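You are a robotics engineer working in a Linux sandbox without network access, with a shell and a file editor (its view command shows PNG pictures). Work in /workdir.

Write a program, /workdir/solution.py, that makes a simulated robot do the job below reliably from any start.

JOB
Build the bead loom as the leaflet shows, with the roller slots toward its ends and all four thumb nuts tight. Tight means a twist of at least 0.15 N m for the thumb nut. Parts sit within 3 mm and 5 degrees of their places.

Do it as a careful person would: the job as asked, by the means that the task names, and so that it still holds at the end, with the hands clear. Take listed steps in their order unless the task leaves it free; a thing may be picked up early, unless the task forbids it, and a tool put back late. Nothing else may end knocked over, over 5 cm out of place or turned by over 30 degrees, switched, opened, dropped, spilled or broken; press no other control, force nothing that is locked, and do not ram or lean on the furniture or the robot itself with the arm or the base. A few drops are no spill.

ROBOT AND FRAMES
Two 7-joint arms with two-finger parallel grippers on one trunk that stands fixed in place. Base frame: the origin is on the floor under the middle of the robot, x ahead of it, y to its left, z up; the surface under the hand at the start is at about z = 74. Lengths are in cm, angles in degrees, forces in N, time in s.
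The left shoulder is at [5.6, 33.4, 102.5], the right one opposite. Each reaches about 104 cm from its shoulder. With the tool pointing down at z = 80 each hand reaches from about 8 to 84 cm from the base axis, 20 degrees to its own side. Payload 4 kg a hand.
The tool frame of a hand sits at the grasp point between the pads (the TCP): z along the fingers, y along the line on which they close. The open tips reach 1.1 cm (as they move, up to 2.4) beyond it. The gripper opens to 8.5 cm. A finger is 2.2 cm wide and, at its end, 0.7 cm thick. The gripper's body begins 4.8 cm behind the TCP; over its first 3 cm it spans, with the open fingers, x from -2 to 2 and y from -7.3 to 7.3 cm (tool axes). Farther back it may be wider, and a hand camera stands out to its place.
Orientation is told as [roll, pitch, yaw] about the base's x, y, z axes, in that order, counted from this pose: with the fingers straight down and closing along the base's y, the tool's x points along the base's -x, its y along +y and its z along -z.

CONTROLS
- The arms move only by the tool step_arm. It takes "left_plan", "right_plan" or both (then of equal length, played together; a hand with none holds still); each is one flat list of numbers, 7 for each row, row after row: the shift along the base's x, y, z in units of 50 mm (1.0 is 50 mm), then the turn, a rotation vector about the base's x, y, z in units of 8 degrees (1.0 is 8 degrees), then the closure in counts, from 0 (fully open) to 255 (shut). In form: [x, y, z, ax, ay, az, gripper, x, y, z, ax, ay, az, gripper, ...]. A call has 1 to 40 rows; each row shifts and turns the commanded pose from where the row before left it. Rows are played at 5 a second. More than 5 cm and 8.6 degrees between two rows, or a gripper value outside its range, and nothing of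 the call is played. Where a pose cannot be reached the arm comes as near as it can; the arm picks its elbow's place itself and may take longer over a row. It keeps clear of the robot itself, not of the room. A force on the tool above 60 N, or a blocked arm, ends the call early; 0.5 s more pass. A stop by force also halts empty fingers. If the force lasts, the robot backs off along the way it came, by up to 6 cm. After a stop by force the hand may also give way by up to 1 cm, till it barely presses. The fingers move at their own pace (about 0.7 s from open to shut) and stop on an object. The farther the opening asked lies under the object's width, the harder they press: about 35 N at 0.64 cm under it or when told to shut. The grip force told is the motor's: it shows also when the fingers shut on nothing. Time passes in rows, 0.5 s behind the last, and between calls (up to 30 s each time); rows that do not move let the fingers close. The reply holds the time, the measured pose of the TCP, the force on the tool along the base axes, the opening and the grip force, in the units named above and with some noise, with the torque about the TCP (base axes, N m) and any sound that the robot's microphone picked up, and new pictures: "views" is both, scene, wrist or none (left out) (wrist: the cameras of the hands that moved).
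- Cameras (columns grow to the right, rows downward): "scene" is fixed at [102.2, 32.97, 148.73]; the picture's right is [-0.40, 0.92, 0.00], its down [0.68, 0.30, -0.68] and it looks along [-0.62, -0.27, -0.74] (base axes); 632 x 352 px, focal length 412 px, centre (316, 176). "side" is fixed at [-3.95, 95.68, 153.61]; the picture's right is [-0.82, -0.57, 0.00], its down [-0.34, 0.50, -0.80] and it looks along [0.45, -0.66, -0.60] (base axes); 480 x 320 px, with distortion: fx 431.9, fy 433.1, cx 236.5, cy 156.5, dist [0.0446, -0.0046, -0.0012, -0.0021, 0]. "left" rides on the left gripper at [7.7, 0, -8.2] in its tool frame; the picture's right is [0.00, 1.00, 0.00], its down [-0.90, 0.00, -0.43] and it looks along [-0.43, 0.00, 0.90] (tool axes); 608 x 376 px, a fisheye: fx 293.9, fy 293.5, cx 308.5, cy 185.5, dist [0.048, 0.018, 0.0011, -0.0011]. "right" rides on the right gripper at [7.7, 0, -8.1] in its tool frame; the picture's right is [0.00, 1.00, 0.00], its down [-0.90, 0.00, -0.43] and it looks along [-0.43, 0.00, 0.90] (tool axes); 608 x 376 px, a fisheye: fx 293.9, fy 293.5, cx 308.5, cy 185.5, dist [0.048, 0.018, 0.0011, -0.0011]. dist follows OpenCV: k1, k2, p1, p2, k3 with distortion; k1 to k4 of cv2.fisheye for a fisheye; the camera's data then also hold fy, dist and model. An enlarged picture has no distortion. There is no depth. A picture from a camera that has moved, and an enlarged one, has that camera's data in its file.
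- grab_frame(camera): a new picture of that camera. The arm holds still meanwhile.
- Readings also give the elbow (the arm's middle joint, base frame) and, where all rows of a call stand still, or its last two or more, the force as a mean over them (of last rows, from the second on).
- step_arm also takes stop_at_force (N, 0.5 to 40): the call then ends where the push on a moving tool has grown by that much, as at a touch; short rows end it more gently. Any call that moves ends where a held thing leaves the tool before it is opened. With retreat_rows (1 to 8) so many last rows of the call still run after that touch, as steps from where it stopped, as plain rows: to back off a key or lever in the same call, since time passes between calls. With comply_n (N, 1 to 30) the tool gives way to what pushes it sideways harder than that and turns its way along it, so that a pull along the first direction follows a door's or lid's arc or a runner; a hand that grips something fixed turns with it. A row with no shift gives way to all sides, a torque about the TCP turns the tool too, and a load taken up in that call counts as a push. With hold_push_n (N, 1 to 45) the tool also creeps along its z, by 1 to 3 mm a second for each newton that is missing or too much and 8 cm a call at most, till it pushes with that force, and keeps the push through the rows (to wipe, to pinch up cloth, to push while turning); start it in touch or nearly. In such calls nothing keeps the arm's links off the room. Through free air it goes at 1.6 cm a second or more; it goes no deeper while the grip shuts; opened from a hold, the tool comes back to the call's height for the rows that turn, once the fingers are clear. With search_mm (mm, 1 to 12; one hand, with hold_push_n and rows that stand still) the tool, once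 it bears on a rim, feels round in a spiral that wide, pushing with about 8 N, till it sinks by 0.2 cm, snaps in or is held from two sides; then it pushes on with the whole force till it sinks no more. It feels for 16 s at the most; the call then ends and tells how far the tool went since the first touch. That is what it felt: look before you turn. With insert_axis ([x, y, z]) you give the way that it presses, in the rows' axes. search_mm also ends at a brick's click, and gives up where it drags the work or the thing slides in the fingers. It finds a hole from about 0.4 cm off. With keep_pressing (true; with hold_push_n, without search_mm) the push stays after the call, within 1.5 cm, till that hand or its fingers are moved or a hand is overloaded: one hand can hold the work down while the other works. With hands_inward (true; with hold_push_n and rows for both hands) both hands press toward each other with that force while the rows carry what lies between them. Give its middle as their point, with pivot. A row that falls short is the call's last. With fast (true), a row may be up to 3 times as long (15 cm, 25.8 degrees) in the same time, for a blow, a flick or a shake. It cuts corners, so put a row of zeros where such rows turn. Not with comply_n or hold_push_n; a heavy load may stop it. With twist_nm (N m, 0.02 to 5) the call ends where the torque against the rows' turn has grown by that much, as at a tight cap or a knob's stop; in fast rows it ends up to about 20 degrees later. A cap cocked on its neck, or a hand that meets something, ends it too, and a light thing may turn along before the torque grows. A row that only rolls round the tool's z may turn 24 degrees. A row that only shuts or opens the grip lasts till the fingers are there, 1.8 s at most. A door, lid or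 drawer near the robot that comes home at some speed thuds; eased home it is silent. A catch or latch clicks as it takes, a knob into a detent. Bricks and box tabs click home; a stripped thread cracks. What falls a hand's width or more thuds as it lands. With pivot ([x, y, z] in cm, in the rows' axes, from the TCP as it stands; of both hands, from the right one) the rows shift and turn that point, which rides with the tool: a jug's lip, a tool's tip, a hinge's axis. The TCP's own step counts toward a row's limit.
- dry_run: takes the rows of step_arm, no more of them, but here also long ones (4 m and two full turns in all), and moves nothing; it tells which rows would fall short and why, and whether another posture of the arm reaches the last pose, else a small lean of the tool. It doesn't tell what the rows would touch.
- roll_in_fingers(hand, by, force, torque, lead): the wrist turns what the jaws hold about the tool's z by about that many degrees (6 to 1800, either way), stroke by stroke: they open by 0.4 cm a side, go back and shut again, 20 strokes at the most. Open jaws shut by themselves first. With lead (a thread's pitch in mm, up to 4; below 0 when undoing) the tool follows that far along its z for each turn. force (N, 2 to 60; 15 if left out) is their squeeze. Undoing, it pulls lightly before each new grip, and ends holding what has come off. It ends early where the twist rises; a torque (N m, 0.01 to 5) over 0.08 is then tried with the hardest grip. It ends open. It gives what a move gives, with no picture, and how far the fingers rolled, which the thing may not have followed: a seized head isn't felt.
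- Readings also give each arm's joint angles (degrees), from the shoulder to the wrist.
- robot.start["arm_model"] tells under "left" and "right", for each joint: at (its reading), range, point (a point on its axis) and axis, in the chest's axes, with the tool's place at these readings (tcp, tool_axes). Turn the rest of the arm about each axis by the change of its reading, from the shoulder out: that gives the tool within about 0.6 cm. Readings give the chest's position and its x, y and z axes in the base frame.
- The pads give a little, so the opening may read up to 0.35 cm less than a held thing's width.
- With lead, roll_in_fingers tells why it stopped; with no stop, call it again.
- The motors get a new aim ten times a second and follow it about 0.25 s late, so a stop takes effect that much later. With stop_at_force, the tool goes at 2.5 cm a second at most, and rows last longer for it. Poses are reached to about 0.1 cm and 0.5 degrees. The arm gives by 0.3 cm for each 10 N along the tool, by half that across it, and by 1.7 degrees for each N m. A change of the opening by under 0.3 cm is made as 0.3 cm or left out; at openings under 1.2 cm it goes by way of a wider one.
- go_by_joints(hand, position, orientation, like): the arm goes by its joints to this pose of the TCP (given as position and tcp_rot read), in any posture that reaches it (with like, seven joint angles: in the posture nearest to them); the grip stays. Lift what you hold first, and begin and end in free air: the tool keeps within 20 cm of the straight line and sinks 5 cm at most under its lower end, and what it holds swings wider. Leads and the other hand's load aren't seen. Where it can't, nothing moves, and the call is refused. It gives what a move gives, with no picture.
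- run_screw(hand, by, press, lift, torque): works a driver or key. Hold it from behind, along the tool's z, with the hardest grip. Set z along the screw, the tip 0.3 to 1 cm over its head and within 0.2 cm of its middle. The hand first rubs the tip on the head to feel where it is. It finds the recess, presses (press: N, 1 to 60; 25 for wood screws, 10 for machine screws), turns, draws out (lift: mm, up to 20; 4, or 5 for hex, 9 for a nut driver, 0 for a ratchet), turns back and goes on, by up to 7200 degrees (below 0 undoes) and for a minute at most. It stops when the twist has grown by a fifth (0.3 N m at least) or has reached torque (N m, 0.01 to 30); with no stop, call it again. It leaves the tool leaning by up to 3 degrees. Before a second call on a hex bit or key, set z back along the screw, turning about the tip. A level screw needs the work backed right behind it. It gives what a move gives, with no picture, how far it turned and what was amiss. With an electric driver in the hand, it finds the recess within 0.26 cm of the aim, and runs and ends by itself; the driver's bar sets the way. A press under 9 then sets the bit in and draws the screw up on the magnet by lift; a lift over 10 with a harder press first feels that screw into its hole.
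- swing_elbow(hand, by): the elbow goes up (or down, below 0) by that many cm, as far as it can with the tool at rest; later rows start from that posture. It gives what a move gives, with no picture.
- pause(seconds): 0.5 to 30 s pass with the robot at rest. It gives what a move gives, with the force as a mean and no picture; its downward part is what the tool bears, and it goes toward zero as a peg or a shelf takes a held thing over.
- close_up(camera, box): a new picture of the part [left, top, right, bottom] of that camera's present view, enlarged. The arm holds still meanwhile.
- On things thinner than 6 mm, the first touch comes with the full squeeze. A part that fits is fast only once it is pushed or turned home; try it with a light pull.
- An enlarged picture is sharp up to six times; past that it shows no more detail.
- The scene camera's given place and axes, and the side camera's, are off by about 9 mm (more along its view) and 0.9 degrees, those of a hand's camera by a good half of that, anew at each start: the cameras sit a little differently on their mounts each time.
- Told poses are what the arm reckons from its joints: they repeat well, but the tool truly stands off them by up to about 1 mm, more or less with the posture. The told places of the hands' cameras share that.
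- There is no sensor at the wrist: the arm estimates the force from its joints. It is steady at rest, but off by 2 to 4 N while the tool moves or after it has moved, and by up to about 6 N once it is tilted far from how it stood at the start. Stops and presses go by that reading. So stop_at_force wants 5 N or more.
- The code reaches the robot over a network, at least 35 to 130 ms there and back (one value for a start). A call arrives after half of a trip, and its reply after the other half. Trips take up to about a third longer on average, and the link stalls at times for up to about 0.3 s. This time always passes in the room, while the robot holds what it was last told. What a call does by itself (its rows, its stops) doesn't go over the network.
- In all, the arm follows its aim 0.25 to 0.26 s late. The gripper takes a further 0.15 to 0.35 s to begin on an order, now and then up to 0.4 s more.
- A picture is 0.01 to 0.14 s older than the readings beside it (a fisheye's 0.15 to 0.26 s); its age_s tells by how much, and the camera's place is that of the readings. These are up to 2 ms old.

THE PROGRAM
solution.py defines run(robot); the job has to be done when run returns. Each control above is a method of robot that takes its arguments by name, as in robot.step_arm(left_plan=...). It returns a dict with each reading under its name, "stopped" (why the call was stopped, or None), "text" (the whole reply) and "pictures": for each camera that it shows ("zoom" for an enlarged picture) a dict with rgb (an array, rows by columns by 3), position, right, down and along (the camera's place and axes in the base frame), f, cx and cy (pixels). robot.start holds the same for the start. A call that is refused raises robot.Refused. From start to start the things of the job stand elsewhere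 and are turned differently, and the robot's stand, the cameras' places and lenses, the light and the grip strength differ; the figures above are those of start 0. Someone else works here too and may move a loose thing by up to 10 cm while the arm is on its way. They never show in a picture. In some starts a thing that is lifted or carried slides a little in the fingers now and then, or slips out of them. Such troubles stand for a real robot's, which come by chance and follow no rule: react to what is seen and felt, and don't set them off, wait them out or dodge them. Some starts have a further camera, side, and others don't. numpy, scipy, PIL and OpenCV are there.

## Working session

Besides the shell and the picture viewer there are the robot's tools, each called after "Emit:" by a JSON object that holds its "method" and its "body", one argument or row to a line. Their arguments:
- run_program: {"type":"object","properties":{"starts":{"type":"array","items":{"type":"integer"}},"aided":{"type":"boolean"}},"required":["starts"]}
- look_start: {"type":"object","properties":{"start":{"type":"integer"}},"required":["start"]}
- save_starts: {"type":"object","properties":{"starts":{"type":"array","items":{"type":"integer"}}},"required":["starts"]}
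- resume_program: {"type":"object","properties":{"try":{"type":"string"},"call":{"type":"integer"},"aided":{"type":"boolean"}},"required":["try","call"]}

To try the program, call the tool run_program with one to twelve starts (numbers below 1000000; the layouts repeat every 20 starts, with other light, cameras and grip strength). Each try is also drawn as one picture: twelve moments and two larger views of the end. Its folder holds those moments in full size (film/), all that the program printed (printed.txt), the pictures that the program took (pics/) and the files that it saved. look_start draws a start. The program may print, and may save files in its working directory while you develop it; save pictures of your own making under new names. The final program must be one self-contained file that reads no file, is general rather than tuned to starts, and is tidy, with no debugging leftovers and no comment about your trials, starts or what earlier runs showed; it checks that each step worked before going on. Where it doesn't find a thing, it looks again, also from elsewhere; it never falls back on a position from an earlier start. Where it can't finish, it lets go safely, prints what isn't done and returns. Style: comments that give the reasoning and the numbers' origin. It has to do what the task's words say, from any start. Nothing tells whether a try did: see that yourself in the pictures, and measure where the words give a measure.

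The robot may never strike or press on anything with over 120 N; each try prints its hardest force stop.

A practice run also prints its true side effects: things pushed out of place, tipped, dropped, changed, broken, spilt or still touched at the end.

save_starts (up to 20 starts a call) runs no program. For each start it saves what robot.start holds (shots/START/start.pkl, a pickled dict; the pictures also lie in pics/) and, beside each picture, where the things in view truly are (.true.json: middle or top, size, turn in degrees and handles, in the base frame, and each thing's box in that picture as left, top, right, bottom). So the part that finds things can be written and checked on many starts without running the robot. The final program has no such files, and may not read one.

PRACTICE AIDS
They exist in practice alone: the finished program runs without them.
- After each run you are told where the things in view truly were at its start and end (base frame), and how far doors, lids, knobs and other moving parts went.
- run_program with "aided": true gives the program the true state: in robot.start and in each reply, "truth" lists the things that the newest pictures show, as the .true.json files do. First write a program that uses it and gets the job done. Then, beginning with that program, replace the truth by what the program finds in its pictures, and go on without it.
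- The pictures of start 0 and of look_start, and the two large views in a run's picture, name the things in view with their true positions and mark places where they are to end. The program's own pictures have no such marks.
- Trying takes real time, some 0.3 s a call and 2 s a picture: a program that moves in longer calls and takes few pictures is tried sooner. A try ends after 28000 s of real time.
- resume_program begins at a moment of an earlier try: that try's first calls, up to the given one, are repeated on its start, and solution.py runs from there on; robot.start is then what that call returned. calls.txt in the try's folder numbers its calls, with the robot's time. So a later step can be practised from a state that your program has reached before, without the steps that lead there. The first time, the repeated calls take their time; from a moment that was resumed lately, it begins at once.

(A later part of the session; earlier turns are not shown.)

```bash
cd /workdir && ls -la && ls src exp && cat build.sh && cat src/a_geom.py
```

```text
total 116
drwxr-xr-x  9 agent agent  4096 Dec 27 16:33 .
drwxr-xr-x 22 root  root   4096 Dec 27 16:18 ..
-rwxr-xr-x  1 agent agent   120 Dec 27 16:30 build.sh
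-rw-r--r--  1 agent agent   867 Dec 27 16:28 dev.py
drwxr-xr-x  2 agent agent  4096 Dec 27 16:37 exp
-rw-r--r--  1 agent agent  2586 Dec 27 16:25 explib.py
-rw-r--r--  1 agent agent  2778 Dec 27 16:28 meas1.py
-rw-r--r--  1 agent agent  1503 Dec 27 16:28 meas2.py
-rw-r--r--  1 agent agent  1771 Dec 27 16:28 meas3.py
-rw-r--r--  1 agent agent  1102 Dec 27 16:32 meas4.py
-rw-r--r--  1 agent agent  1020 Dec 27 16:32 meas5.py
-rw-r--r--  1 agent agent  2130 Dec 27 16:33 meas6.py
-rw-r--r--  1 agent agent   901 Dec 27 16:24 mont.py
drwxr-xr-x  2 agent agent  4096 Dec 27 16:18 pics
drwxr-xr-x 11 agent agent  4096 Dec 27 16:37 runs
-rw-r--r--  1 agent agent   499 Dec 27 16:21 sheet.py
drwxr-xr-x 22 agent agent  4096 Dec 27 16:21 shots
-rw-r--r--  1 agent agent 36186 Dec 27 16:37 solution.py
drwxr-xr-x  2 agent agent  4096 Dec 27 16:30 src
drwxr-xr-x  3 agent agent  4096 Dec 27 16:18 start0
drwxr-xr-x  2 agent agent  4096 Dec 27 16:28 tmp
exp:
cal.py
dbg.py
t1.py
t2.py

src:
a_geom.py
b_view.py
c_fit.py
d_parts.py
e_hand.py
#!/bin/bash
# usage: build.sh main.py  -> solution.py = library + main
cd /workdir; cat src/[a-y]_*.py $1 > solution.py
import numpy as np
import cv2
from scipy.spatial.transform import Rotation

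UP = np.array([0.0, 0.0, 1.0])


# ---------------------------------------------------------------------------
# Poses: 4 x 4 matrices, lengths in cm, angles in degrees
# ---------------------------------------------------------------------------

def pose(position=(0, 0, 0), axes=None):
    T = np.eye(4)
    T[:3, 3] = position
    if axes is not None:
        T[:3, :3] = axes
    return T


def turn(x=0.0, y=0.0, z=0.0):
    """The pose that only turns, by this rotation vector."""
    return pose(axes=cv2.Rodrigues(np.radians([float(x), float(y), float(z)]))[0])


def shift(x=0.0, y=0.0, z=0.0):
    return pose((x, y, z))


def nudge(six):
    """A small motion: three shifts, then a rotation vector."""
    return shift(*six[:3]) @ turn(*six[3:6])


def inverse(T):
    return pose(-T[:3, :3].T @ T[:3, 3], T[:3, :3].T)


def apply(T, points):
    return np.asarray(points, float) @ T[:3, :3].T + T[:3, 3]


def turn_between(A, B):
    """The rotation vector, in base axes, that takes A's axes to B's."""
    return Rotation.from_matrix(B[:3, :3] @ A[:3, :3].T).as_rotvec(degrees=True)


def gap(A, B):
    """How far two poses lie apart: (cm, degrees)."""
    return norm(A[:3, 3] - B[:3, 3]), norm(turn_between(A, B))


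def norm(v):
    return float(np.linalg.norm(v))


def unit(v):
    return v / np.maximum(np.linalg.norm(v, axis=-1, keepdims=True), 1e-12)


def bearing(v):
    return float(np.degrees(np.arctan2(v[1], v[0])))


def wrap(angle):
    return (angle + 180.0) % 360.0 - 180.0


def lean(T):
    """The angle between a pose's z and the vertical."""
    return float(np.degrees(np.arccos(np.clip(T[2, 2], -1, 1))))


# ---------------------------------------------------------------------------
# Shapes: the edges that a camera can see, and convex solids that hide them
# ---------------------------------------------------------------------------

class Shape:
    """edges: rows of (end, end, normal, normal, (sharp, 0, 0)); solids: arrays of planes (n, d), inside n.p <= d."""

    def __init__(self, edges=(), solids=(), corners=()):
        self.edges = np.array(edges, float).reshape(-1, 5, 3)
        self.solids = list(solids)
        self.corners = np.array(corners, float).reshape(-1, 3)

    def __add__(self, other):
        return Shape(np.vstack([self.edges, other.edges]), self.solids + other.solids,
                     np.vstack([self.corners, other.corners]))

    def moved(self, T):
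        edges = self.edges.copy()
        edges[:, :2] = apply(T, edges[:, :2])
        edges[:, 2:4] = edges[:, 2:4] @ T[:3, :3].T
        solids = []
        for planes in self.solids:
            n = planes[:, :3] @ T[:3, :3].T
            solids.append(np.c_[n, planes[:, 3] + n @ T[:3, 3]])
        return Shape(edges, solids, apply(T, self.corners))

    def only_edges(self):
        return Shape(self.edges)

    def only_solids(self):
        return Shape((), self.solids, self.corners)


def loft(rings, smooth=False):
    """A body through outlines of equally many corners, each counter-clockwise about the way they are stacked.

    Its solid is right only if it is convex. Smooth sides show just where they form the silhouette.
    """
    rings = np.array(rings, float)
    axis = unit(rings[-1].mean(0) - rings[0].mean(0))
    ahead = np.roll(rings, -1, 1)
    sides = unit(np.cross(ahead[:-1] - rings[:-1], rings[1:] - rings[:-1]))
    caps = np.broadcast_to(axis, rings[0].shape)
    faces = [-caps, *sides, caps]
    edges = []
    for k in range(len(rings)):
        for i in range(rings.shape[1]):
            edges.append([rings[k, i], ahead[k, i], faces[k][i], faces[k + 1][i], (1, 0, 0)])
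            if k < len(sides):
                edges.append([rings[k, i], rings[k + 1, i], sides[k, i - 1], sides[k, i], (not smooth, 0, 0)])
    normals = np.vstack([sides.reshape(-1, 3), -axis, axis])
    through = np.vstack([rings[:-1].reshape(-1, 3), rings[0, 0], rings[-1, 0]])
    return Shape(edges, [np.c_[normals, (normals * through).sum(1)]], rings.reshape(-1, 3))


def box(x, y, z):
    """A block over three (from, to) spans."""
    outline = [(x[0], y[0]), (x[1], y[0]), (x[1], y[1]), (x[0], y[1])]
    return loft([[(*p, h) for p in outline] for h in z])


def lathe(profile, sides=32):
    """A round or many-sided body about z, from (radius, height) pairs."""
    a = np.arange(sides) * 2 * np.pi / sides
    return loft([np.c_[r * np.cos(a), r * np.sin(a), np.full(sides, h)] for r, h in profile], smooth=True)


def plate(outline, thickness):
    """A plate about y = 0 from a counter-clockwise outline in (x, z)."""
    return loft([[(x, y, z) for x, z in outline] for y in (thickness / 2, -thickness / 2)])


def rim(points, normal=UP):
    """The edge of a hole in a face."""
    points = np.array(points, float)
    return Shape([[a, b, normal, normal, (1, 0, 0)] for a, b in zip(points, np.roll(points, -1, 0))])


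def circle(x, y, z, radius, sides=20):
    a = np.arange(sides) * 2 * np.pi / sides
    return np.c_[x + radius * np.cos(a), y + radius * np.sin(a), np.full(sides, z)]


def hidden(eye, points, solids, slack=0.06):
    """Which points have a solid between them and the eye. The slack keeps a point from hiding behind its own face."""
    ray = points - eye
    end = 1 - slack / np.linalg.norm(ray, axis=1)
    out = np.zeros(len(points), bool)
    for planes in solids:
        room = planes[:, 3] - 0.004 - planes[:, :3] @ eye
        rate = ray @ planes[:, :3].T
        rate[np.abs(rate) < 1e-9] = 1e-9
        t = room / rate
        enter = np.where(rate < 0, t, 0).max(1)
        leave = np.where(rate > 0, t, 1).min(1)
        out |= (enter < leave) & (enter < end) & (leave > 0)
    return out


def edge_points(shape, eye, spacing, others=()):
    """Points along the shape's edges that the eye sees, and the edges' directions there."""
    a, b, n1, n2, flags = shape.edges.transpose(1, 0, 2)
    sight = unit(eye - (a + b) / 2)
    f1, f2 = (n1 * sight).sum(1), (n2 * sight).sum(1)
    shown = np.where(flags[:, 0] > 0, np.maximum(f1, f2) > 0.02, f1 * f2 < 0)
    a, b = a[shown], b[shown]
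    length = np.linalg.norm(b - a, axis=1)
    marks = np.arange(spacing / 2, length.sum(), spacing)
    ends = np.cumsum(length)
    which = np.searchsorted(ends, marks)
    along = (b - a)[which] / length[which, None]
    points = b[which] - along * (ends[which] - marks)[:, None]
    seen = ~hidden(eye, points, [*shape.solids, *others])
    return points[seen], along[seen]
```

```bash
cd /workdir && cat src/b_view.py src/c_fit.py
```

```text
# ---------------------------------------------------------------------------
# Pictures, and fitting shapes to their edges
# ---------------------------------------------------------------------------

def told_pose(picture):
    axes = np.column_stack([picture['right'], picture['down'], picture['along']])
    return pose(picture['position'], Rotation.from_matrix(axes).as_matrix())


class View:
    """A picture, its camera's pose and lens, and the solids of the hand that stand in its way."""

    def __init__(self, picture, camera, blockers=()):
        self.rgb = np.ascontiguousarray(picture['rgb'])
        self.height, self.width = self.rgb.shape[:2]
        self.pose = camera
        self.focal = np.array([picture['f'], picture.get('fy', picture['f'])], float)
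        self.fisheye = picture['dist'] if picture.get('model') == 'fisheye' else None
        self.centre = np.array([picture['cx'], picture['cy']], float) - 0.5   # told from the first pixel's corner
        self.blockers = list(blockers)
        # Edges are sought in the square root of the brightness, so that those in shade count too.
        self.tones = cv2.GaussianBlur(16 * np.sqrt(self.rgb.astype(np.float32) + 4), (0, 0), 0.7)

    @property
    def eye(self):
        return self.pose[:3, 3]

    def image_of(self, local):
        """Pixels of points given in the camera's own axes."""
        if self.fisheye is None:
            return self.centre + self.focal * local[..., :2] / np.maximum(local[..., 2:], 1e-3)
        radius = np.maximum(np.linalg.norm(local[..., :2], axis=-1, keepdims=True), 1e-9)
        angle = np.arctan2(radius, local[..., 2:])
        bent = angle * (1 + np.polyval([*self.fisheye[3::-1], 0], angle ** 2))
        return self.centre + self.focal * local[..., :2] * bent / radius

    def project(self, points):
        return self.image_of(apply(inverse(self.pose), points))

    def inside(self, pixels, margin=0):
        return ((pixels[..., 0] >= margin) & (pixels[..., 0] <= self.width - 1 - margin)
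                & (pixels[..., 1] >= margin) & (pixels[..., 1] <= self.height - 1 - margin))

    def sample(self, image, pixels):
        pixels = pixels.astype(np.float32)
        return cv2.remap(image, pixels[..., 0], pixels[..., 1], cv2.INTER_LINEAR, borderMode=cv2.BORDER_REPLICATE)

    def steps(self, pixels, normals, reach):
        """How steeply the colour changes across each edge point, at whole pixels from -reach to reach."""
        offsets = np.arange(-reach - 1, reach + 2)
        line = pixels[:, None] + offsets[None, :, None] * normals[:, None]
        beside = normals[:, None, ::-1] * [1.5, -1.5]
        profile = sum(self.sample(self.tones, line + k * beside) for k in (-1, 0, 1)) / 3
        return np.linalg.norm(profile[:, 2:] - profile[:, :-2], axis=2) / 2

    def edge_tensor(self, blur):
        """For each pixel the products (xx, yy, xy) of the edge's unit normal, times how clear the edge is."""
        gx, gy = (cv2.Sobel(self.tones, cv2.CV_32F, i, 1 - i, scale=1 / 8) for i in (1, 0))
        tensor = np.dstack([(gx * gx).sum(2), (gy * gy).sum(2), (gx * gy).sum(2)])
        tensor /= tensor[..., :1] + tensor[..., 1:2] + (CLEAR_EDGE * 0.7) ** 2
        return cv2.GaussianBlur(tensor, (0, 0), max(blur, 0.5))


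class Outline:
    """The visible edge points of one shape in one view."""

    def __init__(self, view, shape, T, others=(), pixels_apart=5.0):
        back = inverse(T)
        self.view = view
        self.scale = view.focal[0] / norm(view.eye - T[:3, 3])   # pixels per cm
        solids = Shape((), [*view.blockers, *others]).moved(back).solids
        points, along = edge_points(shape, apply(back, view.eye), pixels_apart / self.scale, solids)
        pixels = view.project(apply(T, points))
        tangent = view.project(apply(T, points + 0.01 * along)) - pixels
        # An edge that points at the camera has no direction in the picture.
        keep = view.inside(pixels, 3) & (np.linalg.norm(tangent, axis=1) > 0.003 * self.scale)
        self.points, self.pixels = points[keep], pixels[keep]
        self.normals = unit(tangent[keep])[:, ::-1] * [1, -1]

    def match(self, reach):
        """For each point the likeliest edge within reach: its offset in pixels, and a weight (0 for none)."""
        if not len(self.points):
            return np.zeros(0), np.zeros(0)
        steep = self.view.steps(self.pixels, self.normals, reach + 1)
        before, middle, after = steep[:, :-2], steep[:, 1:-1], steep[:, 2:]
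        offsets = np.arange(-reach, reach + 1)
        worth = np.where((middle >= before) & (middle > after) & (middle > FAINTEST_EDGE), middle, 0)
        worth = np.sqrt(np.minimum(worth, 4 * CLEAR_EDGE)) * np.exp(-(offsets / (0.9 * reach)) ** 2)
        rows, best = np.arange(len(worth)), worth.argmax(1)
        b, m, a = before[rows, best], middle[rows, best], after[rows, best]
        between = np.clip((a - b) / np.maximum(2 * (2 * m - a - b), 1e-6), -0.5, 0.5)
        return offsets[best] + between, np.where(worth[rows, best] > 0, np.minimum(m / CLEAR_EDGE, 1), 0)


FAINTEST_EDGE = 1.5    # tone steps per pixel: the grain of a plain face stays below this
CLEAR_EDGE = 6.0       # from here on an edge has full weight


def adjust(terms, spread, reach, rounds=5):
    """Finds the numbers x (zero at first, each about as uncertain as its spread) that lay shapes on their edges.

    A term is (view, shape, others, place); place(x) gives the camera's and the shape's pose. Edges are sought
    within reach (cm) at first and ever nearer then. Returns x, the edges' share that was found, and the outlines.
    """
    spread = np.asarray(spread, float)
    x = np.zeros(len(spread))
    for level in range(rounds + 1):
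        outlines, offsets, weights, widths, slopes = [], [], [], [], []
        for view, shape, others, place in terms:
            view.pose, T = place(x)
            outline = Outline(view, shape, T, others)
            first = max(reach * outline.scale, 2.0)
            width = int(round(first * (2.0 / first) ** min(level / (rounds - 1), 1)))
            offset, weight = outline.match(width)
            slope = np.zeros((len(offset), len(x)))
            for i, step in enumerate(1e-3 * np.eye(len(x))):
                camera, moved = place(x + step)
                pixels = view.image_of(apply(inverse(camera) @ moved, outline.points))
                slope[:, i] = ((pixels - outline.pixels) * outline.normals).sum(1) / 1e-3
            outlines.append(outline)
            offsets.append(offset), weights.append(weight), slopes.append(slope)
            widths.append(np.full(len(offset), width))
        offset, weight, width, slope = map(np.concatenate, (offsets, weights, widths, slopes))
        if len(offset) < 12:
            return x, 0.0, outlines
        if level == rounds:
            return x, float(np.mean(np.minimum(2 * weight, 1) * (np.abs(offset) < 1.25))), outlines
        step = np.zeros(len(x))
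        for tolerance in (1.0, 0.6, 0.4, 0.3, 0.3):
            # Points far off the fit belong to other edges and lose their say. Neighbouring points share
            # their errors, so each counts as if it were good to just 1.5 pixels.
            say = weight / (1 + ((slope @ step - offset) / (tolerance * width + 0.3)) ** 2) ** 2 / 1.5 ** 2
            step = np.linalg.solve(slope.T @ (slope * say[:, None]) + np.diag(spread ** -2.0),
                                   slope.T @ (say * offset) - x / spread ** 2)
        x = x + step


class Match:
    """A shape's pose as fitted, the share of its edges that was found there, and on how many points that rests."""

    def __init__(self, T, share, outlines):
        self.pose, self.share, self.outlines = T, share, outlines
        self.count = sum(len(o.points) for o in outlines)


def refine(views, shape, guess, spread, reach, others=(), frame=None):
    """Fits a pose near the guess. The spread (3 shifts, 3 turns) is told in frame; if left out, level at the guess."""
    frame = pose(guess[:3, 3]) if frame is None else frame
    rest = inverse(frame) @ guess
    terms = [(v, shape, others, lambda x, camera=v.pose: (camera, frame @ nudge(x) @ rest)) for v in views]
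    x, share, outlines = adjust(terms, spread, reach)
    return Match(frame @ nudge(x) @ rest, share, outlines)


def sweep(views, shape, guess, moves, blur, others=(), best=3):
    """Of many moved copies of the guess, the few distinct ones whose edges the pictures support best.

    moves is a stack of poses that act in the base frame; blur (cm) is about half the step between them.
    """
    support = np.zeros(len(moves))
    for view in views:
        outline = Outline(view, shape, guess, others)
        every = max(1, len(outline.points) // 120)
        points, normals = apply(guess, outline.points[::every]), outline.normals[::every]
        if len(points) < 6:
            continue
        local = inverse(view.pose) @ moves
        pixels = view.image_of(points @ local[:, :3, :3].transpose(0, 2, 1) + local[:, None, :3, 3])
        tensor = view.sample(view.edge_tensor(blur * outline.scale), pixels)
        across = (tensor * np.c_[normals ** 2, 2 * normals.prod(1)]).sum(2)
        along = tensor[..., 0] + tensor[..., 1] - across
        support += ((across - 0.5 * along) * view.inside(pixels)).sum(1)
    probes = apply(guess, shape.corners[:: max(1, len(shape.corners) // 8)])
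    chosen = []
    for i in np.argsort(-support)[:300]:
        if all(np.abs(apply(moves[i], probes) - apply(moves[j], probes)).max() > 5 * blur for j in chosen):
            chosen.append(i)
            if len(chosen) == best:
                break
    return [moves[i] @ guess for i in chosen]


def grid(frame, spans, steps):
    """Moves over +-spans (3 shifts, 3 turns) in the given frame, as poses that act in the base frame."""
    ranges = [np.arange(-np.ceil(s / d), np.ceil(s / d) + 1) * d for s, d in zip(spans, steps)]
    six = np.stack(np.meshgrid(*ranges, indexing='ij'), -1).reshape(-1, 6)
    moves = np.tile(np.eye(4), (len(six), 1, 1))
    moves[:, :3, :3] = Rotation.from_rotvec(six[:, 3:], degrees=True).as_matrix()
    moves[:, :3, 3] = six[:, :3]
    return frame @ moves @ inverse(frame)


def locate(views, shape, guess, spans, spread, others=(), frame=None):
    """Searches +-spans round the guess (3 shifts, 3 turns, in frame) and fits the shape where it matches best."""
    frame = pose(guess[:3, 3]) if frame is None else frame
    radius = np.linalg.norm(apply(inverse(frame) @ guess, shape.corners), axis=1).max()
    step = 0.1
    while True:
        steps = np.array([step] * 3 + [np.degrees(1.5 * step / radius)] * 3)
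        if np.prod(2 * np.ceil(np.asarray(spans) / steps) + 1) < 6000:
            break
        step *= 1.15
    starts = sweep(views, shape, guess, grid(frame, spans, steps), step / 2, others)
    fits = [refine(views, shape, T, spread, max(1.5 * step, 0.2), others, T @ inverse(guess) @ frame) for T in starts]
    return max(fits, key=lambda match: match.share * min(1.0, match.count / max(fits[0].count, 1)) ** 0.5)
```

```bash
cd /workdir && cat src/d_parts.py src/e_hand.py
```

```text
# ---------------------------------------------------------------------------
# The kit, measured in enlarged pictures
# ---------------------------------------------------------------------------

MORTISE_X, MORTISE_Y = 10.8, 4.0     # the mortises' middles, from the base's middle
BASE_TOP = 2.0
CHEEK_TOP, TENON, STUD = 6.0, 1.2, 1.8    # over the shoulder, under it, and over the cheek's top
SLOT_X, STUD_X = 1.6, -1.6           # along the cheek, from its middle
SLOT_DEPTH = 2.4
ROLLER_RADIUS, NECK_RADIUS = 1.17, 0.4
COMB_TOP = 1.1
NUT_TOP = 2.0


def make_base():
    """Origin under its middle, x along it."""
    shape = box((-15, 15), (-6.2, 6.2), (0, BASE_TOP))
    for x in (-MORTISE_X, MORTISE_X):
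        for y in (-MORTISE_Y, MORTISE_Y):
            shape += rim([(x + i * 2.05, y + j * 0.65, BASE_TOP) for i, j in ((-1, -1), (1, -1), (1, 1), (-1, 1))])
    return shape


def make_cheek():
    """Origin in the middle of its shoulder, x toward the slot. The tenon is left out: it is hidden when in use."""
    top, floor, near, far = CHEEK_TOP, CHEEK_TOP - SLOT_DEPTH, SLOT_X - 0.475, SLOT_X + 0.475
    prong = [(3.2, 0), (3.2, top - 0.8), (2.8, top), (far + 0.2, top), (far, top - 0.3)]
    back = [(near, top - 0.3), (near - 0.2, top), (-3.2, top), (-3.2, 0)]
    shape = plate([*prong, (far, floor), (near, floor), *back], 1.2).only_edges()
    for piece in ([*prong, (far, 0)], [(near, 0), *back], [(-3.2, 0), (3.2, 0), (3.2, floor), (-3.2, floor)]):
        shape += plate(piece, 1.2).only_solids()
    return shape + lathe([(0.29, top), (0.29, top + STUD - 0.1), (0.2, top + STUD)], 16).moved(shift(STUD_X))


def make_roller():
    """Origin in its middle, x along it."""
    def drum(start, end):
        r = ROLLER_RADIUS
        return lathe([(r - 0.1, start), (r, start + 0.1), (r, end - 0.1), (r - 0.1, end)], 24)
    end = lathe([(NECK_RADIUS, 3.25), (NECK_RADIUS, 4.75)], 16) + drum(4.75, 6.0)
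    return (drum(-3.25, 3.25) + end + end.moved(turn(180))).moved(turn(y=90))


def make_comb():
    """Origin under its middle, x along it. The spring has no steady outline and only hides things."""
    spring = box((-2.4, 2.4), (-0.35, 0.35), (COMB_TOP, 1.8)).only_solids()
    holes = rim(circle(MORTISE_Y, 0, COMB_TOP, 0.39)) + rim(circle(-MORTISE_Y, 0, COMB_TOP, 0.39))
    return box((-5.3, 5.3), (-1, 1), (0, COMB_TOP)) + holes + spring


def make_nut():
    """Origin under its hub, x through a corner of its twelve-sided head."""
    return lathe([(1.35, 0.9), (1.35, NUT_TOP - 0.11), (1.2, NUT_TOP)], 12) + lathe([(0.8, 0), (0.8, 0.9)], 20)


BASE, CHEEK, ROLLER, COMB, NUT = make_base(), make_cheek(), make_roller(), make_comb(), make_nut()


# ---------------------------------------------------------------------------
# A hand
# ---------------------------------------------------------------------------

FINGERS_DOWN = pose(axes=np.diag([-1.0, 1.0, -1.0]))


def tool(position, yaw, pitch=0.0):
    """A tool pose. At yaw 0 the camera is on the robot's side; a positive pitch turns its view toward straight down."""
    return pose(position) @ turn(z=yaw) @ turn(y=pitch) @ FINGERS_DOWN


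def yaw_of(T):
    """The turn about the vertical that is left once the tool's lean is taken out."""
    R = T[:3, :3] @ FINGERS_DOWN[:3, :3]
    return float(np.degrees(np.arctan2(R[1, 0] - R[0, 1], R[0, 0] + R[1, 1])))


def tip_reach(width):
    """How far the finger tips lie beyond the TCP at an opening; the pads were measured in the hand's own pictures."""
    return float(np.interp(width, [0, 1.33, 2.83, 5.24, 7.0, 8.53], [2.37, 2.35, 2.27, 1.97, 1.55, 1.06]))


def pads(width):
    """The two pads in the tool frame: 3.75 x 2.18 x 0.67 cm, with the tips' corners rounded by 0.49."""
    tip, a = tip_reach(width), np.radians(np.linspace(0, 90, 5))
    corner = np.c_[0.6 + 0.49 * np.cos(a), tip - 0.49 + 0.49 * np.sin(a)]
    pad = plate([(-1.09, tip - 3.75), (1.09, tip - 3.75), *corner, *(corner[::-1] * [-1, 1])], 0.67)
    ends = pad.edges[:, :2]
    pad.edges[(np.ptp(ends[..., 1], axis=1) > 0.1) & (ends[:, 0, 2] > tip - 1), 4, 0] = 0
    pad = pad.moved(shift(y=width / 2 + 0.335))
    return pad + pad.moved(turn(z=180))


def gripper(width):
    """Solids that enclose the gripper, in the tool frame: pad, finger, links and palm."""
    def slab(half, inner, outer, z):
        return [(-half, inner, z), (half, inner, z), (half, outer, z), (-half, outer, z)]
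    tip, side = tip_reach(width), width / 2
    finger = (box((-1.12, 1.12), (side, side + 0.72), (tip - 3.8, tip))
              + loft([slab(0.85, side + 0.5, side + 1.9, tip - 3.8), slab(0.8, side + 0.5, side + 1.4, tip - 0.8)])
              + loft([slab(2.0, 0.5, 6.2 + side / 4, -7.5), slab(1.5, side + 0.1, side + 3.4, tip - 3.5)]))
    return (finger + finger.moved(turn(z=180)) + box((-2, 2), (-3.8, 3.8), (-7.5, -5.4))).only_solids()


class Hand:
    """One arm with its gripper and camera."""

    def __init__(self, robot, side):
        self.robot, self.side = robot, side
        self.sign = 1 if side == 'left' else -1
        self.closure = 0
        self.read(robot.start)
        self.aim = self.pose
        model = robot.start['arm_model'][side]
        joints = np.array(model['point']) + robot.start['chest position']
        self.shoulder = joints[1]
        self.arm_length = norm(joints[3] - joints[1]) + norm(joints[5] - joints[3])
        self.hand_length = norm(np.subtract(model['tcp'], model['point'][5]))
        self.camera = inverse(self.pose) @ told_pose(robot.start['pictures'][side])
        self.lens = robot.start['pictures'][side]

    def read(self, reply):
        def value(name):
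            return np.array(reply[f'{self.side}_{name}'], float)
        axes = Rotation.from_euler('xyz', value('tcp_rot'), degrees=True).as_matrix()
        self.pose = pose(value('position'), axes) @ FINGERS_DOWN
        self.force = value('mean force' if f'{self.side}_mean force' in reply else 'contact_force')
        self.torque = value('wrist_torque')
        self.width, self.squeeze = float(value('grip_width')), float(value('finger_force'))
        self.joints = value('joint angles')
        self.reply = reply
        return reply

    # -- reach --

    def wrist(self, T):
        return apply(T, [0, 0, -self.hand_length]) - self.shoulder

    def winding(self, T):
        """How far the last joint is wound from its stop at this pose, 0 to 360 degrees.

        The stop lies where the camera points at the elbow. The elbow hangs outward, which is worth about 10 degrees.
        """
        return (self.sign * (yaw_of(T) - bearing(self.wrist(T))) + 10) % 360

    def spin_to(self, T):
        """The turn about the vertical that takes the tool to T without passing the last joint's stop."""
        now = self.winding(self.pose)
        now += 360 * round((180 - self.joints[6] - now) / 360)
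        swing = wrap(bearing(self.wrist(T)) - bearing(self.wrist(self.pose)))
        return self.sign * (self.winding(T) - now) + swing

    # -- moving --

    def play(self, rows, **options):
        """Plays rows of (shift, rotation vector), in as many calls as they need. Returns why it stopped, or None.

        Rows add to the commanded pose, which is not told, so it is counted along in aim. Joint friction keeps the
        tool up to 0.1 cm and 0.5 degrees off it, now this way and now that; so aim only leans toward the readings,
        and takes them over where the two have plainly parted.
        """
        for i in range(0, len(rows), 40):
            part = np.array(rows[i:i + 40], float)
            plan = np.c_[part / [5, 5, 5, 8, 8, 8], np.full(len(part), self.closure)]
            reply = self.read(self.robot.step_arm(**{f'{self.side}_plan': plan.ravel().tolist()}, **options))
            for row in part:
                self.aim = pose(self.aim[:3, 3] + row[:3], (turn(*row[3:]) @ self.aim)[:3, :3])
            off, angle = gap(self.aim, self.pose)
            if reply['stopped'] or off > 0.25 and abs(self.force[2]) < 4 or off > 1.2 or angle > 1.5:
                self.aim = self.pose
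            elif np.abs(part).sum() > 2 and abs(self.force[2]) < 4:
                self.aim = pose(0.75 * self.aim[:3, 3] + 0.25 * self.pose[:3, 3],
                                (turn(*(0.25 * turn_between(self.aim, self.pose))) @ self.aim)[:3, :3])
            if reply['stopped']:
                return reply['stopped']
        return None

    def rows_between(self, A, B, spin, step, turn_step):
        """Rows along the straight line from A to B; long ways start and end with half a step."""
        lean_change = turn_between(A, turn(z=-spin) @ B)
        count = int(np.ceil(max(gap(A, B)[0] / step, (abs(spin) + norm(lean_change)) / turn_step, 1)))
        shares = np.ones(count) if count < 3 else np.r_[0.5, np.ones(count - 1), 0.5]
        rows, last = [], A
        for t in np.cumsum(shares) / shares.sum():
            T = turn(z=t * spin) @ turn(*(t * lean_change)) @ A
            T[:3, 3] = A[:3, 3] + t * (B[:3, 3] - A[:3, 3])
            rows.append([*(T[:3, 3] - last[:3, 3]), *turn_between(last, T)])
            last = T
        return rows

    def go(self, T, step=4.0, rest=0, unwind=False, **options):
        """Moves straight to T, then stands still for rest rows. Without unwind it turns the shorter way."""
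        spin = self.spin_to(T) if unwind else wrap(yaw_of(T) - yaw_of(self.aim))
        return self.play(self.rows_between(self.aim, T, spin, step, 8.0) + [np.zeros(6)] * rest, **options)

    # -- looking --

    def aimed_at(self, point, distance, yaw, pitch=0.0):
        """The tool pose that has this point in the middle of the camera's picture."""
        T = tool((0, 0, 0), yaw, pitch)
        T[:3, 3] = point - apply(T @ self.camera, [0, 0, distance])
        return T

    def view_of(self, picture):
        return View(picture, self.pose @ self.camera, gripper(self.width).moved(self.pose).solids)

    def look(self):
        return self.view_of(self.robot.grab_frame(camera=self.side)['pictures'][self.side])

    def look_closely(self, points, margin=1.0):
        """An enlarged picture of these points and margin cm round them."""
        wide = self.view_of(self.lens)
        pixels = wide.project(points)
        extra = margin * wide.focal[0] / np.linalg.norm(points - wide.eye, axis=1).min()
        low = np.clip(pixels.min(0) - extra, 0, [wide.width - 60, wide.height - 60])
        high = np.clip(pixels.max(0) + extra, low + 60, [wide.width, wide.height])
        reply = self.robot.close_up(camera=self.side, box=[int(v) for v in (*low, *high)])
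        return self.view_of(reply['pictures']['zoom'])

    def open_to(self, width):
        """Sets the closure for the rows to come; 255 counts span the 8.52 cm."""
        self.closure = int(np.clip(round(255 * (1 - width / 8.52)), 0, 255))

    def wait(self, rows=2):
        return self.play([np.zeros(6)] * rows)
```

```bash
cd /workdir && cat exp/dbg.py exp/t2.py; cat dev.py mont.py sheet.py
```

```text
import pickle, builtins
_LOG=open('log.txt','w'); _N=[0]
np.set_printoptions(precision=3,suppress=True,linewidth=200)
def log(*a): builtins.print(*a,file=_LOG,flush=True)
def extra(reply): return [l for l in reply['text'].split('\n') if not l.startswith(('left_','right_','chest','clock','left joints','right joints'))]
def show(name,*ms):
    ims={}
    for m in ms:
      for o in (m.outlines if hasattr(m,'outlines') else m):
        im=ims.setdefault(id(o.view),o.view.rgb[:,:,::-1].copy()); off,w=o.match(2)
        for p,k,ww in zip(o.pixels,off,w):
            cv2.circle(im,(int(p[0]*16),int(p[1]*16)),14,(0,255,0) if ww>0 and abs(k)<1.25 else (0,0,255),-1,cv2.LINE_AA,4)
    for im in ims.values():
        cv2.imwrite(f'd{_N[0]:03d}_{name}.jpg',im); _N[0]+=1
def six(T): return np.r_[T[:3,3],Rotation.from_matrix(T[:3,:3]).as_rotvec(degrees=True)]
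def st(h,tag): log(tag,'t',h.reply['clock'],'p',h.pose[:3,3],'rot',h.reply[h.side+'_tcp_rot'],'F',h.force,'M',h.torque,'w',h.width,h.squeeze,extra(h.reply))
def calibrate(h,B0):
    c=apply(B0,[0,0,2])-[3,0,0]; az=bearing(c-h.shoulder); vs=[]; Ts=[]
    for rel,pitch,d in[(20,0,26),(90,22,24),(170,10,26),(260,-15,28)]:
        h.go(h.aimed_at(c,d,az+h.sign*rel,pitch),rest=1,unwind=True)
        vs.append(View(h.robot.close_up(camera=h.side,box=[120,0,496,376])['pictures']['zoom'],h.pose@h.camera,gripper(h.width).moved(h.pose).solids)); Ts.append(h.pose)
    C=h.camera
    terms=[(v,BASE,(),lambda x,T=T,k=k:(T@nudge(x[10+6*k:16+6*k])@C@nudge(x[:6]),B0@nudge([x[6],x[7],x[8],0,0,x[9]]))) for k,(v,T) in enumerate(zip(vs,Ts))]
    sp=[.6]*6+[.3,.3,.3,2]+[.04,.04,.04,.08,.08,.08]*4
    x,sh,ol=adjust(terms,sp,1.2,8); log('cal',x[:10],sh)
    C=C@nudge(x[:6]); B0=B0@nudge([x[6],x[7],x[8],0,0,x[9]])
    import copy
    pv=[copy.copy(v) for v in vs]
    for v in pv: v.blockers=[]
    P=pads(h.width)
    terms+=[(v,P,(),lambda x:(C@nudge(x[:6]),np.eye(4))) for v in pv]
    x,sh,ol=adjust(terms,sp,0.2,5); log('cal2',x[:10],sh)
    h.camera=C@nudge(x[:6]); log(six(h.camera))
    return B0@nudge([x[6],x[7],x[8],0,0,x[9]])

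def pick(h,shape,Tc,grip,opening,spans,name):
    opts=[Tc@grip,Tc@turn(z=180)@grip] if name!='cheek' else [Tc@grip]
    k=int(np.argmin([abs(h.winding(G)-90)+(300 if h.winding(G)<15 else 0) for G in opts]))
    if k: Tc=Tc@turn(z=180)
    G=Tc@grip
    h.open_to(opening); T=G.copy(); T[2,3]=93
    h.go(T,unwind=True); h.go(shift(z=7)@G,rest=1)
    v=h.look_closely(apply(Tc,shape.corners),2)
    m=locate([v],shape,Tc,spans,[.5,.5,.03,.3,.3,5]); show(name,m); log(name,six(m.pose),m.share,m.count)
    G=pose(m.pose[:3,3])@turn(z=bearing(m.pose[:3,0]))@grip
    h.go(shift(z=3)@G); h.go(G,stop_at_force=8,rest=1); st(h,'at grasp')
    h.closure=255; h.wait(3); st(h,'shut')
    h.go(shift(z=2)@h.aim,step=1); T=h.aim.copy(); T[2,3]=93; h.go(T,step=3)
    return inverse(grip)
def hover(h,shape,held,B,seat,ASM,up,name,sym):
    if sym:
        opts=[seat,seat@turn(z=180)] if sym==2 else [seat@turn(z=a) for a in range(0,360,30)]
        seat=min(opts,key=lambda s:abs(h.winding(B@s@inverse(held))-(60 if sym==2 else 100))+(300 if h.winding(B@s@inverse(held))<15 else 0))
    H=B@seat@shift(z=up+1)@inverse(held); T=H.copy(); T[2,3]=93
    h.go(T,unwind=True,step=3); h.go(H,step=2,rest=1); mx=np.sign(seat[0,3])
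    for k in range(2):
        v=h.look_closely(np.vstack([apply(h.pose@held,shape.corners),apply(B,[(mx*15,6.2,2),(mx*15,-6.2,2),(mx*7,6.2,2),(mx*7,-6.2,2)])]),.5)
        m=locate([v],shape,h.pose@held,[.3,0,.3,0,2,0],[.3,.05,.3,.5,3,.5],frame=h.pose); d=inverse(h.pose@held)@m.pose; held=inverse(h.pose)@m.pose
        mb=locate([v],ASM,B,[.3,.3,0,0,0,1],[.3,.3,.1,.1,.1,1],shape.moved(m.pose).solids); show('hover',m,mb)
        log('held',six(d),m.share,m.count,'base',six(inverse(B)@mb.pose),mb.share,mb.count); B=mb.pose
        H=B@seat@shift(z=up+.4-.4*k)@inverse(held); h.go(H,rest=1); log('err',six(inverse(B@seat)@h.pose@held))
    return B,held,seat
def run(robot):
    tr=robot.start['truth']
    b=[t for t in tr if t['name']=='loom base'][0]
    B=shift(*b['centre'][:2],74)@turn(z=wrap(b['yaw']%180))
    def things(n,z,dy): return [shift(*t['centre'][:2],t['centre'][2]+z)@turn(z=t['yaw']+dy) for t in tr if t['name']==n]
    h,r=[Hand(robot,s) for s in('left','right')]
    def park(h):
        T=h.aim.copy(); T[2,3]=98; h.go(T); h.go(tool((35,42*h.sign,103),45*h.sign),unwind=True)
    park(r); B=calibrate(h,B)
    ASM=BASE
    for (mx,my),Tc in zip([(-1,-1),(-1,1),(1,-1),(1,1)],things('loom cheek',-3.25,0)):
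        seat=shift(mx*MORTISE_X,my*MORTISE_Y,2.05)@turn(z=0 if mx>0 else 180)
        held=pick(h,CHEEK,Tc,tool((0,0,5.0),180),3.2,[.5,.5,0,0,0,2],'cheek')
        B,held,seat=hover(h,CHEEK,held,B,seat,ASM,1.6,'cheek',0)
        h.go(B@seat@shift(z=-.5)@inverse(held),step=.3,stop_at_force=10); st(h,'down'); log('err',six(inverse(B@seat)@h.pose@held))
        h.open_to(3.2); h.wait(2); st(h,'open'); h.go(shift(z=8)@h.aim,step=2); ASM=ASM+CHEEK.moved(seat)
    park(h); B=calibrate(r,B); hl=h; h=r
    for mx,Tc in zip((1,-1),things('warp roller',-.03,90)):
        seat=shift(mx*(MORTISE_X+SLOT_X),0,2.05+3.6+.4)@turn(z=90)
        held=pick(h,ROLLER,Tc,tool((0,0,1.6),180),3.6,[.5,.5,0,0,0,2],'roller')
        B,held,seat=hover(h,ROLLER,held,B,seat,ASM,3.5,'roller',2)
        h.go(B@seat@shift(z=-.5)@inverse(held),step=.3,stop_at_force=8); st(h,'down'); log('err',six(inverse(B@seat)@h.pose@held))
        h.open_to(3.4); h.wait(2); st(h,'open'); h.go(shift(z=8)@h.aim,step=2); ASM=ASM+ROLLER.moved(seat)
    for mx,Tc in zip((1,-1),things('warp comb',-.9,90)):
        seat=shift(mx*(MORTISE_X+STUD_X),0,8.05)@turn(z=90)
        held=pick(h,COMB,Tc,tool((0,0,2.5),180),3.4,[.5,.5,0,0,0,2],'comb')
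        B,held,seat=hover(h,COMB,held,B,seat,ASM,2.3,'comb',2)
        h.go(B@seat@shift(z=-.5)@inverse(held),step=.3,stop_at_force=8); st(h,'down'); log('err',six(inverse(B@seat)@h.pose@held))
        h.open_to(3.0); h.wait(2); st(h,'open'); h.go(shift(z=8)@h.aim,step=2); ASM=ASM+COMB.moved(seat)
    for k,((mx,my),Tc) in enumerate(zip([(-1,-1),(-1,1),(1,-1),(1,1)],things('thumb nut',-1,15))):
        seat=shift(mx*(MORTISE_X+STUD_X),my*MORTISE_Y,8.05+1.1)
        held=pick(h,NUT,Tc@turn(z=-15),turn(z=15)@tool((0,0,3.25),180),4,[.5,.5,0,0,0,0],'nut')
        B,held,seat=hover(h,NUT,held,B,seat,ASM,1.3,'nut',12)
        h.go(B@seat@shift(z=0)@inverse(held),step=.2,stop_at_force=6); st(h,'down'); log('err',six(inverse(B@seat)@h.pose@held))
        if k<2:
          for i in range(8):
            h.read(robot.roll_in_fingers(hand=h.side,by=[360,720][k],force=15,lead=1.0,torque=0.25)); h.aim=h.pose; st(h,'roll'); log('err',six(inverse(B@seat)@h.pose@held))
            v=h.look_closely(apply(B@seat,NUT.corners),2)
            m=locate([v],NUT,B@seat@shift(z=.4),[0,0,.6,0,0,15],[.1,.1,.3,2,2,10]); show('roll',m); log('nut',six(inverse(B@seat)@m.pose),m.share)
            if 'twist' in str(extra(h.reply)) and i>3: break
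        else:
          for i in range(9):
            h.closure=255; h.wait(1)
            h.play([np.array([0,0,0,0,0,-8.*(1 if i else -1)])]*(0 if i else 4)+[np.zeros(6)])
            h.play([np.array([0,0,0,0,0,-8.])]*12,hold_push_n=5,twist_nm=.25); st(h,'stroke'); log('err',six(inverse(B@seat)@h.pose@held))
            h.open_to(3.4); h.wait(2); h.play([np.array([0,0,0,0,0,8.])]*12)
            v=h.look_closely(apply(B@seat,NUT.corners),2)
            m=locate([v],NUT,B@seat@shift(z=.4),[0,0,.6,0,0,15],[.1,.1,.3,2,2,10]); show('roll',m); log('nut',six(inverse(B@seat)@m.pose),m.share)
        h.open_to(3.6); h.wait(2); h.go(shift(z=8)@h.aim,step=2)
    park(h)
import sys,json,glob,pickle,os
import numpy as np, cv2
from mont import mont
def loadsrc(names):
    g={}
    exec(compile(''.join(open('/workdir/src/'+n).read() for n in names),'src','exec'),g)
    return g
def loadpic(path):
    if path.endswith('.pkl'): return pickle.load(open(path,'rb'))
    p=json.load(open(path[:-4]+'.json')); p={k:(np.array(v) if isinstance(v,list) else v) for k,v in p.items()}
    p['rgb']=cv2.imread(path)[:,:,::-1].copy(); return p
def draw(view,outlines,s=1,col=(0,255,0),im=None):
    if im is None: im=cv2.resize(view.rgb[:,:,::-1].copy(),None,fx=s,fy=s,interpolation=cv2.INTER_CUBIC)
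    for o in outlines:
        off,w=o.match(2)
        for p,k,ww in zip(o.pixels,off,w):
            q=((p+0.5)*s-0.5)*16
            cv2.circle(im,(int(q[0]),int(q[1])),14,col if ww>0 and abs(k)<1.2 else (0,0,255),-1,cv2.LINE_AA,4)
    return im
import cv2,sys,numpy as np
def mont(ims,cols,size=None,names=None):
    out=[]
    for i,im in enumerate(ims):
        if size: 
            s=size/max(im.shape[:2]); im=cv2.resize(im,None,fx=s,fy=s,interpolation=cv2.INTER_AREA if s<1 else cv2.INTER_CUBIC)
        out.append(im.copy())
    H=max(i.shape[0] for i in out); W=max(i.shape[1] for i in out)
    out=[cv2.copyMakeBorder(i,0,H-i.shape[0],0,W-i.shape[1],cv2.BORDER_CONSTANT) for i in out]
    if names:
        for im,n in zip(out,names): cv2.putText(im,str(n),(4,16),0,0.5,(0,255,255),1)
    while len(out)%cols: out.append(np.zeros_like(out[0]))
    return np.vstack([np.hstack(out[i:i+cols]) for i in range(0,len(out),cols)])
if __name__=='__main__':
    cols=int(sys.argv[1]); size=int(sys.argv[2]); fs=sys.argv[3:]
    cv2.imwrite('/workdir/tmp/m.png',mont([cv2.imread(f) for f in fs],cols,size or None,[f.split('/')[-1] for f in fs]))
import pickle, cv2, numpy as np, sys
cam=sys.argv[1]; ids=[int(a) for a in sys.argv[2].split(',')]; cols=int(sys.argv[3]) if len(sys.argv)>3 else 3
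ims=[]
for i in ids:
    s=pickle.load(open(f'shots/{i}/start.pkl','rb'))
    im=s['pictures'][cam]['rgb'][:,:,::-1].copy()
    cv2.putText(im,str(i),(5,20),0,0.7,(0,255,255),2)
    ims.append(im)
while len(ims)%cols: ims.append(np.zeros_like(ims[0]))
cv2.imwrite('tmp/sheet.png',np.vstack([np.hstack(ims[i:i+cols]) for i in range(0,len(ims),cols)]))
```

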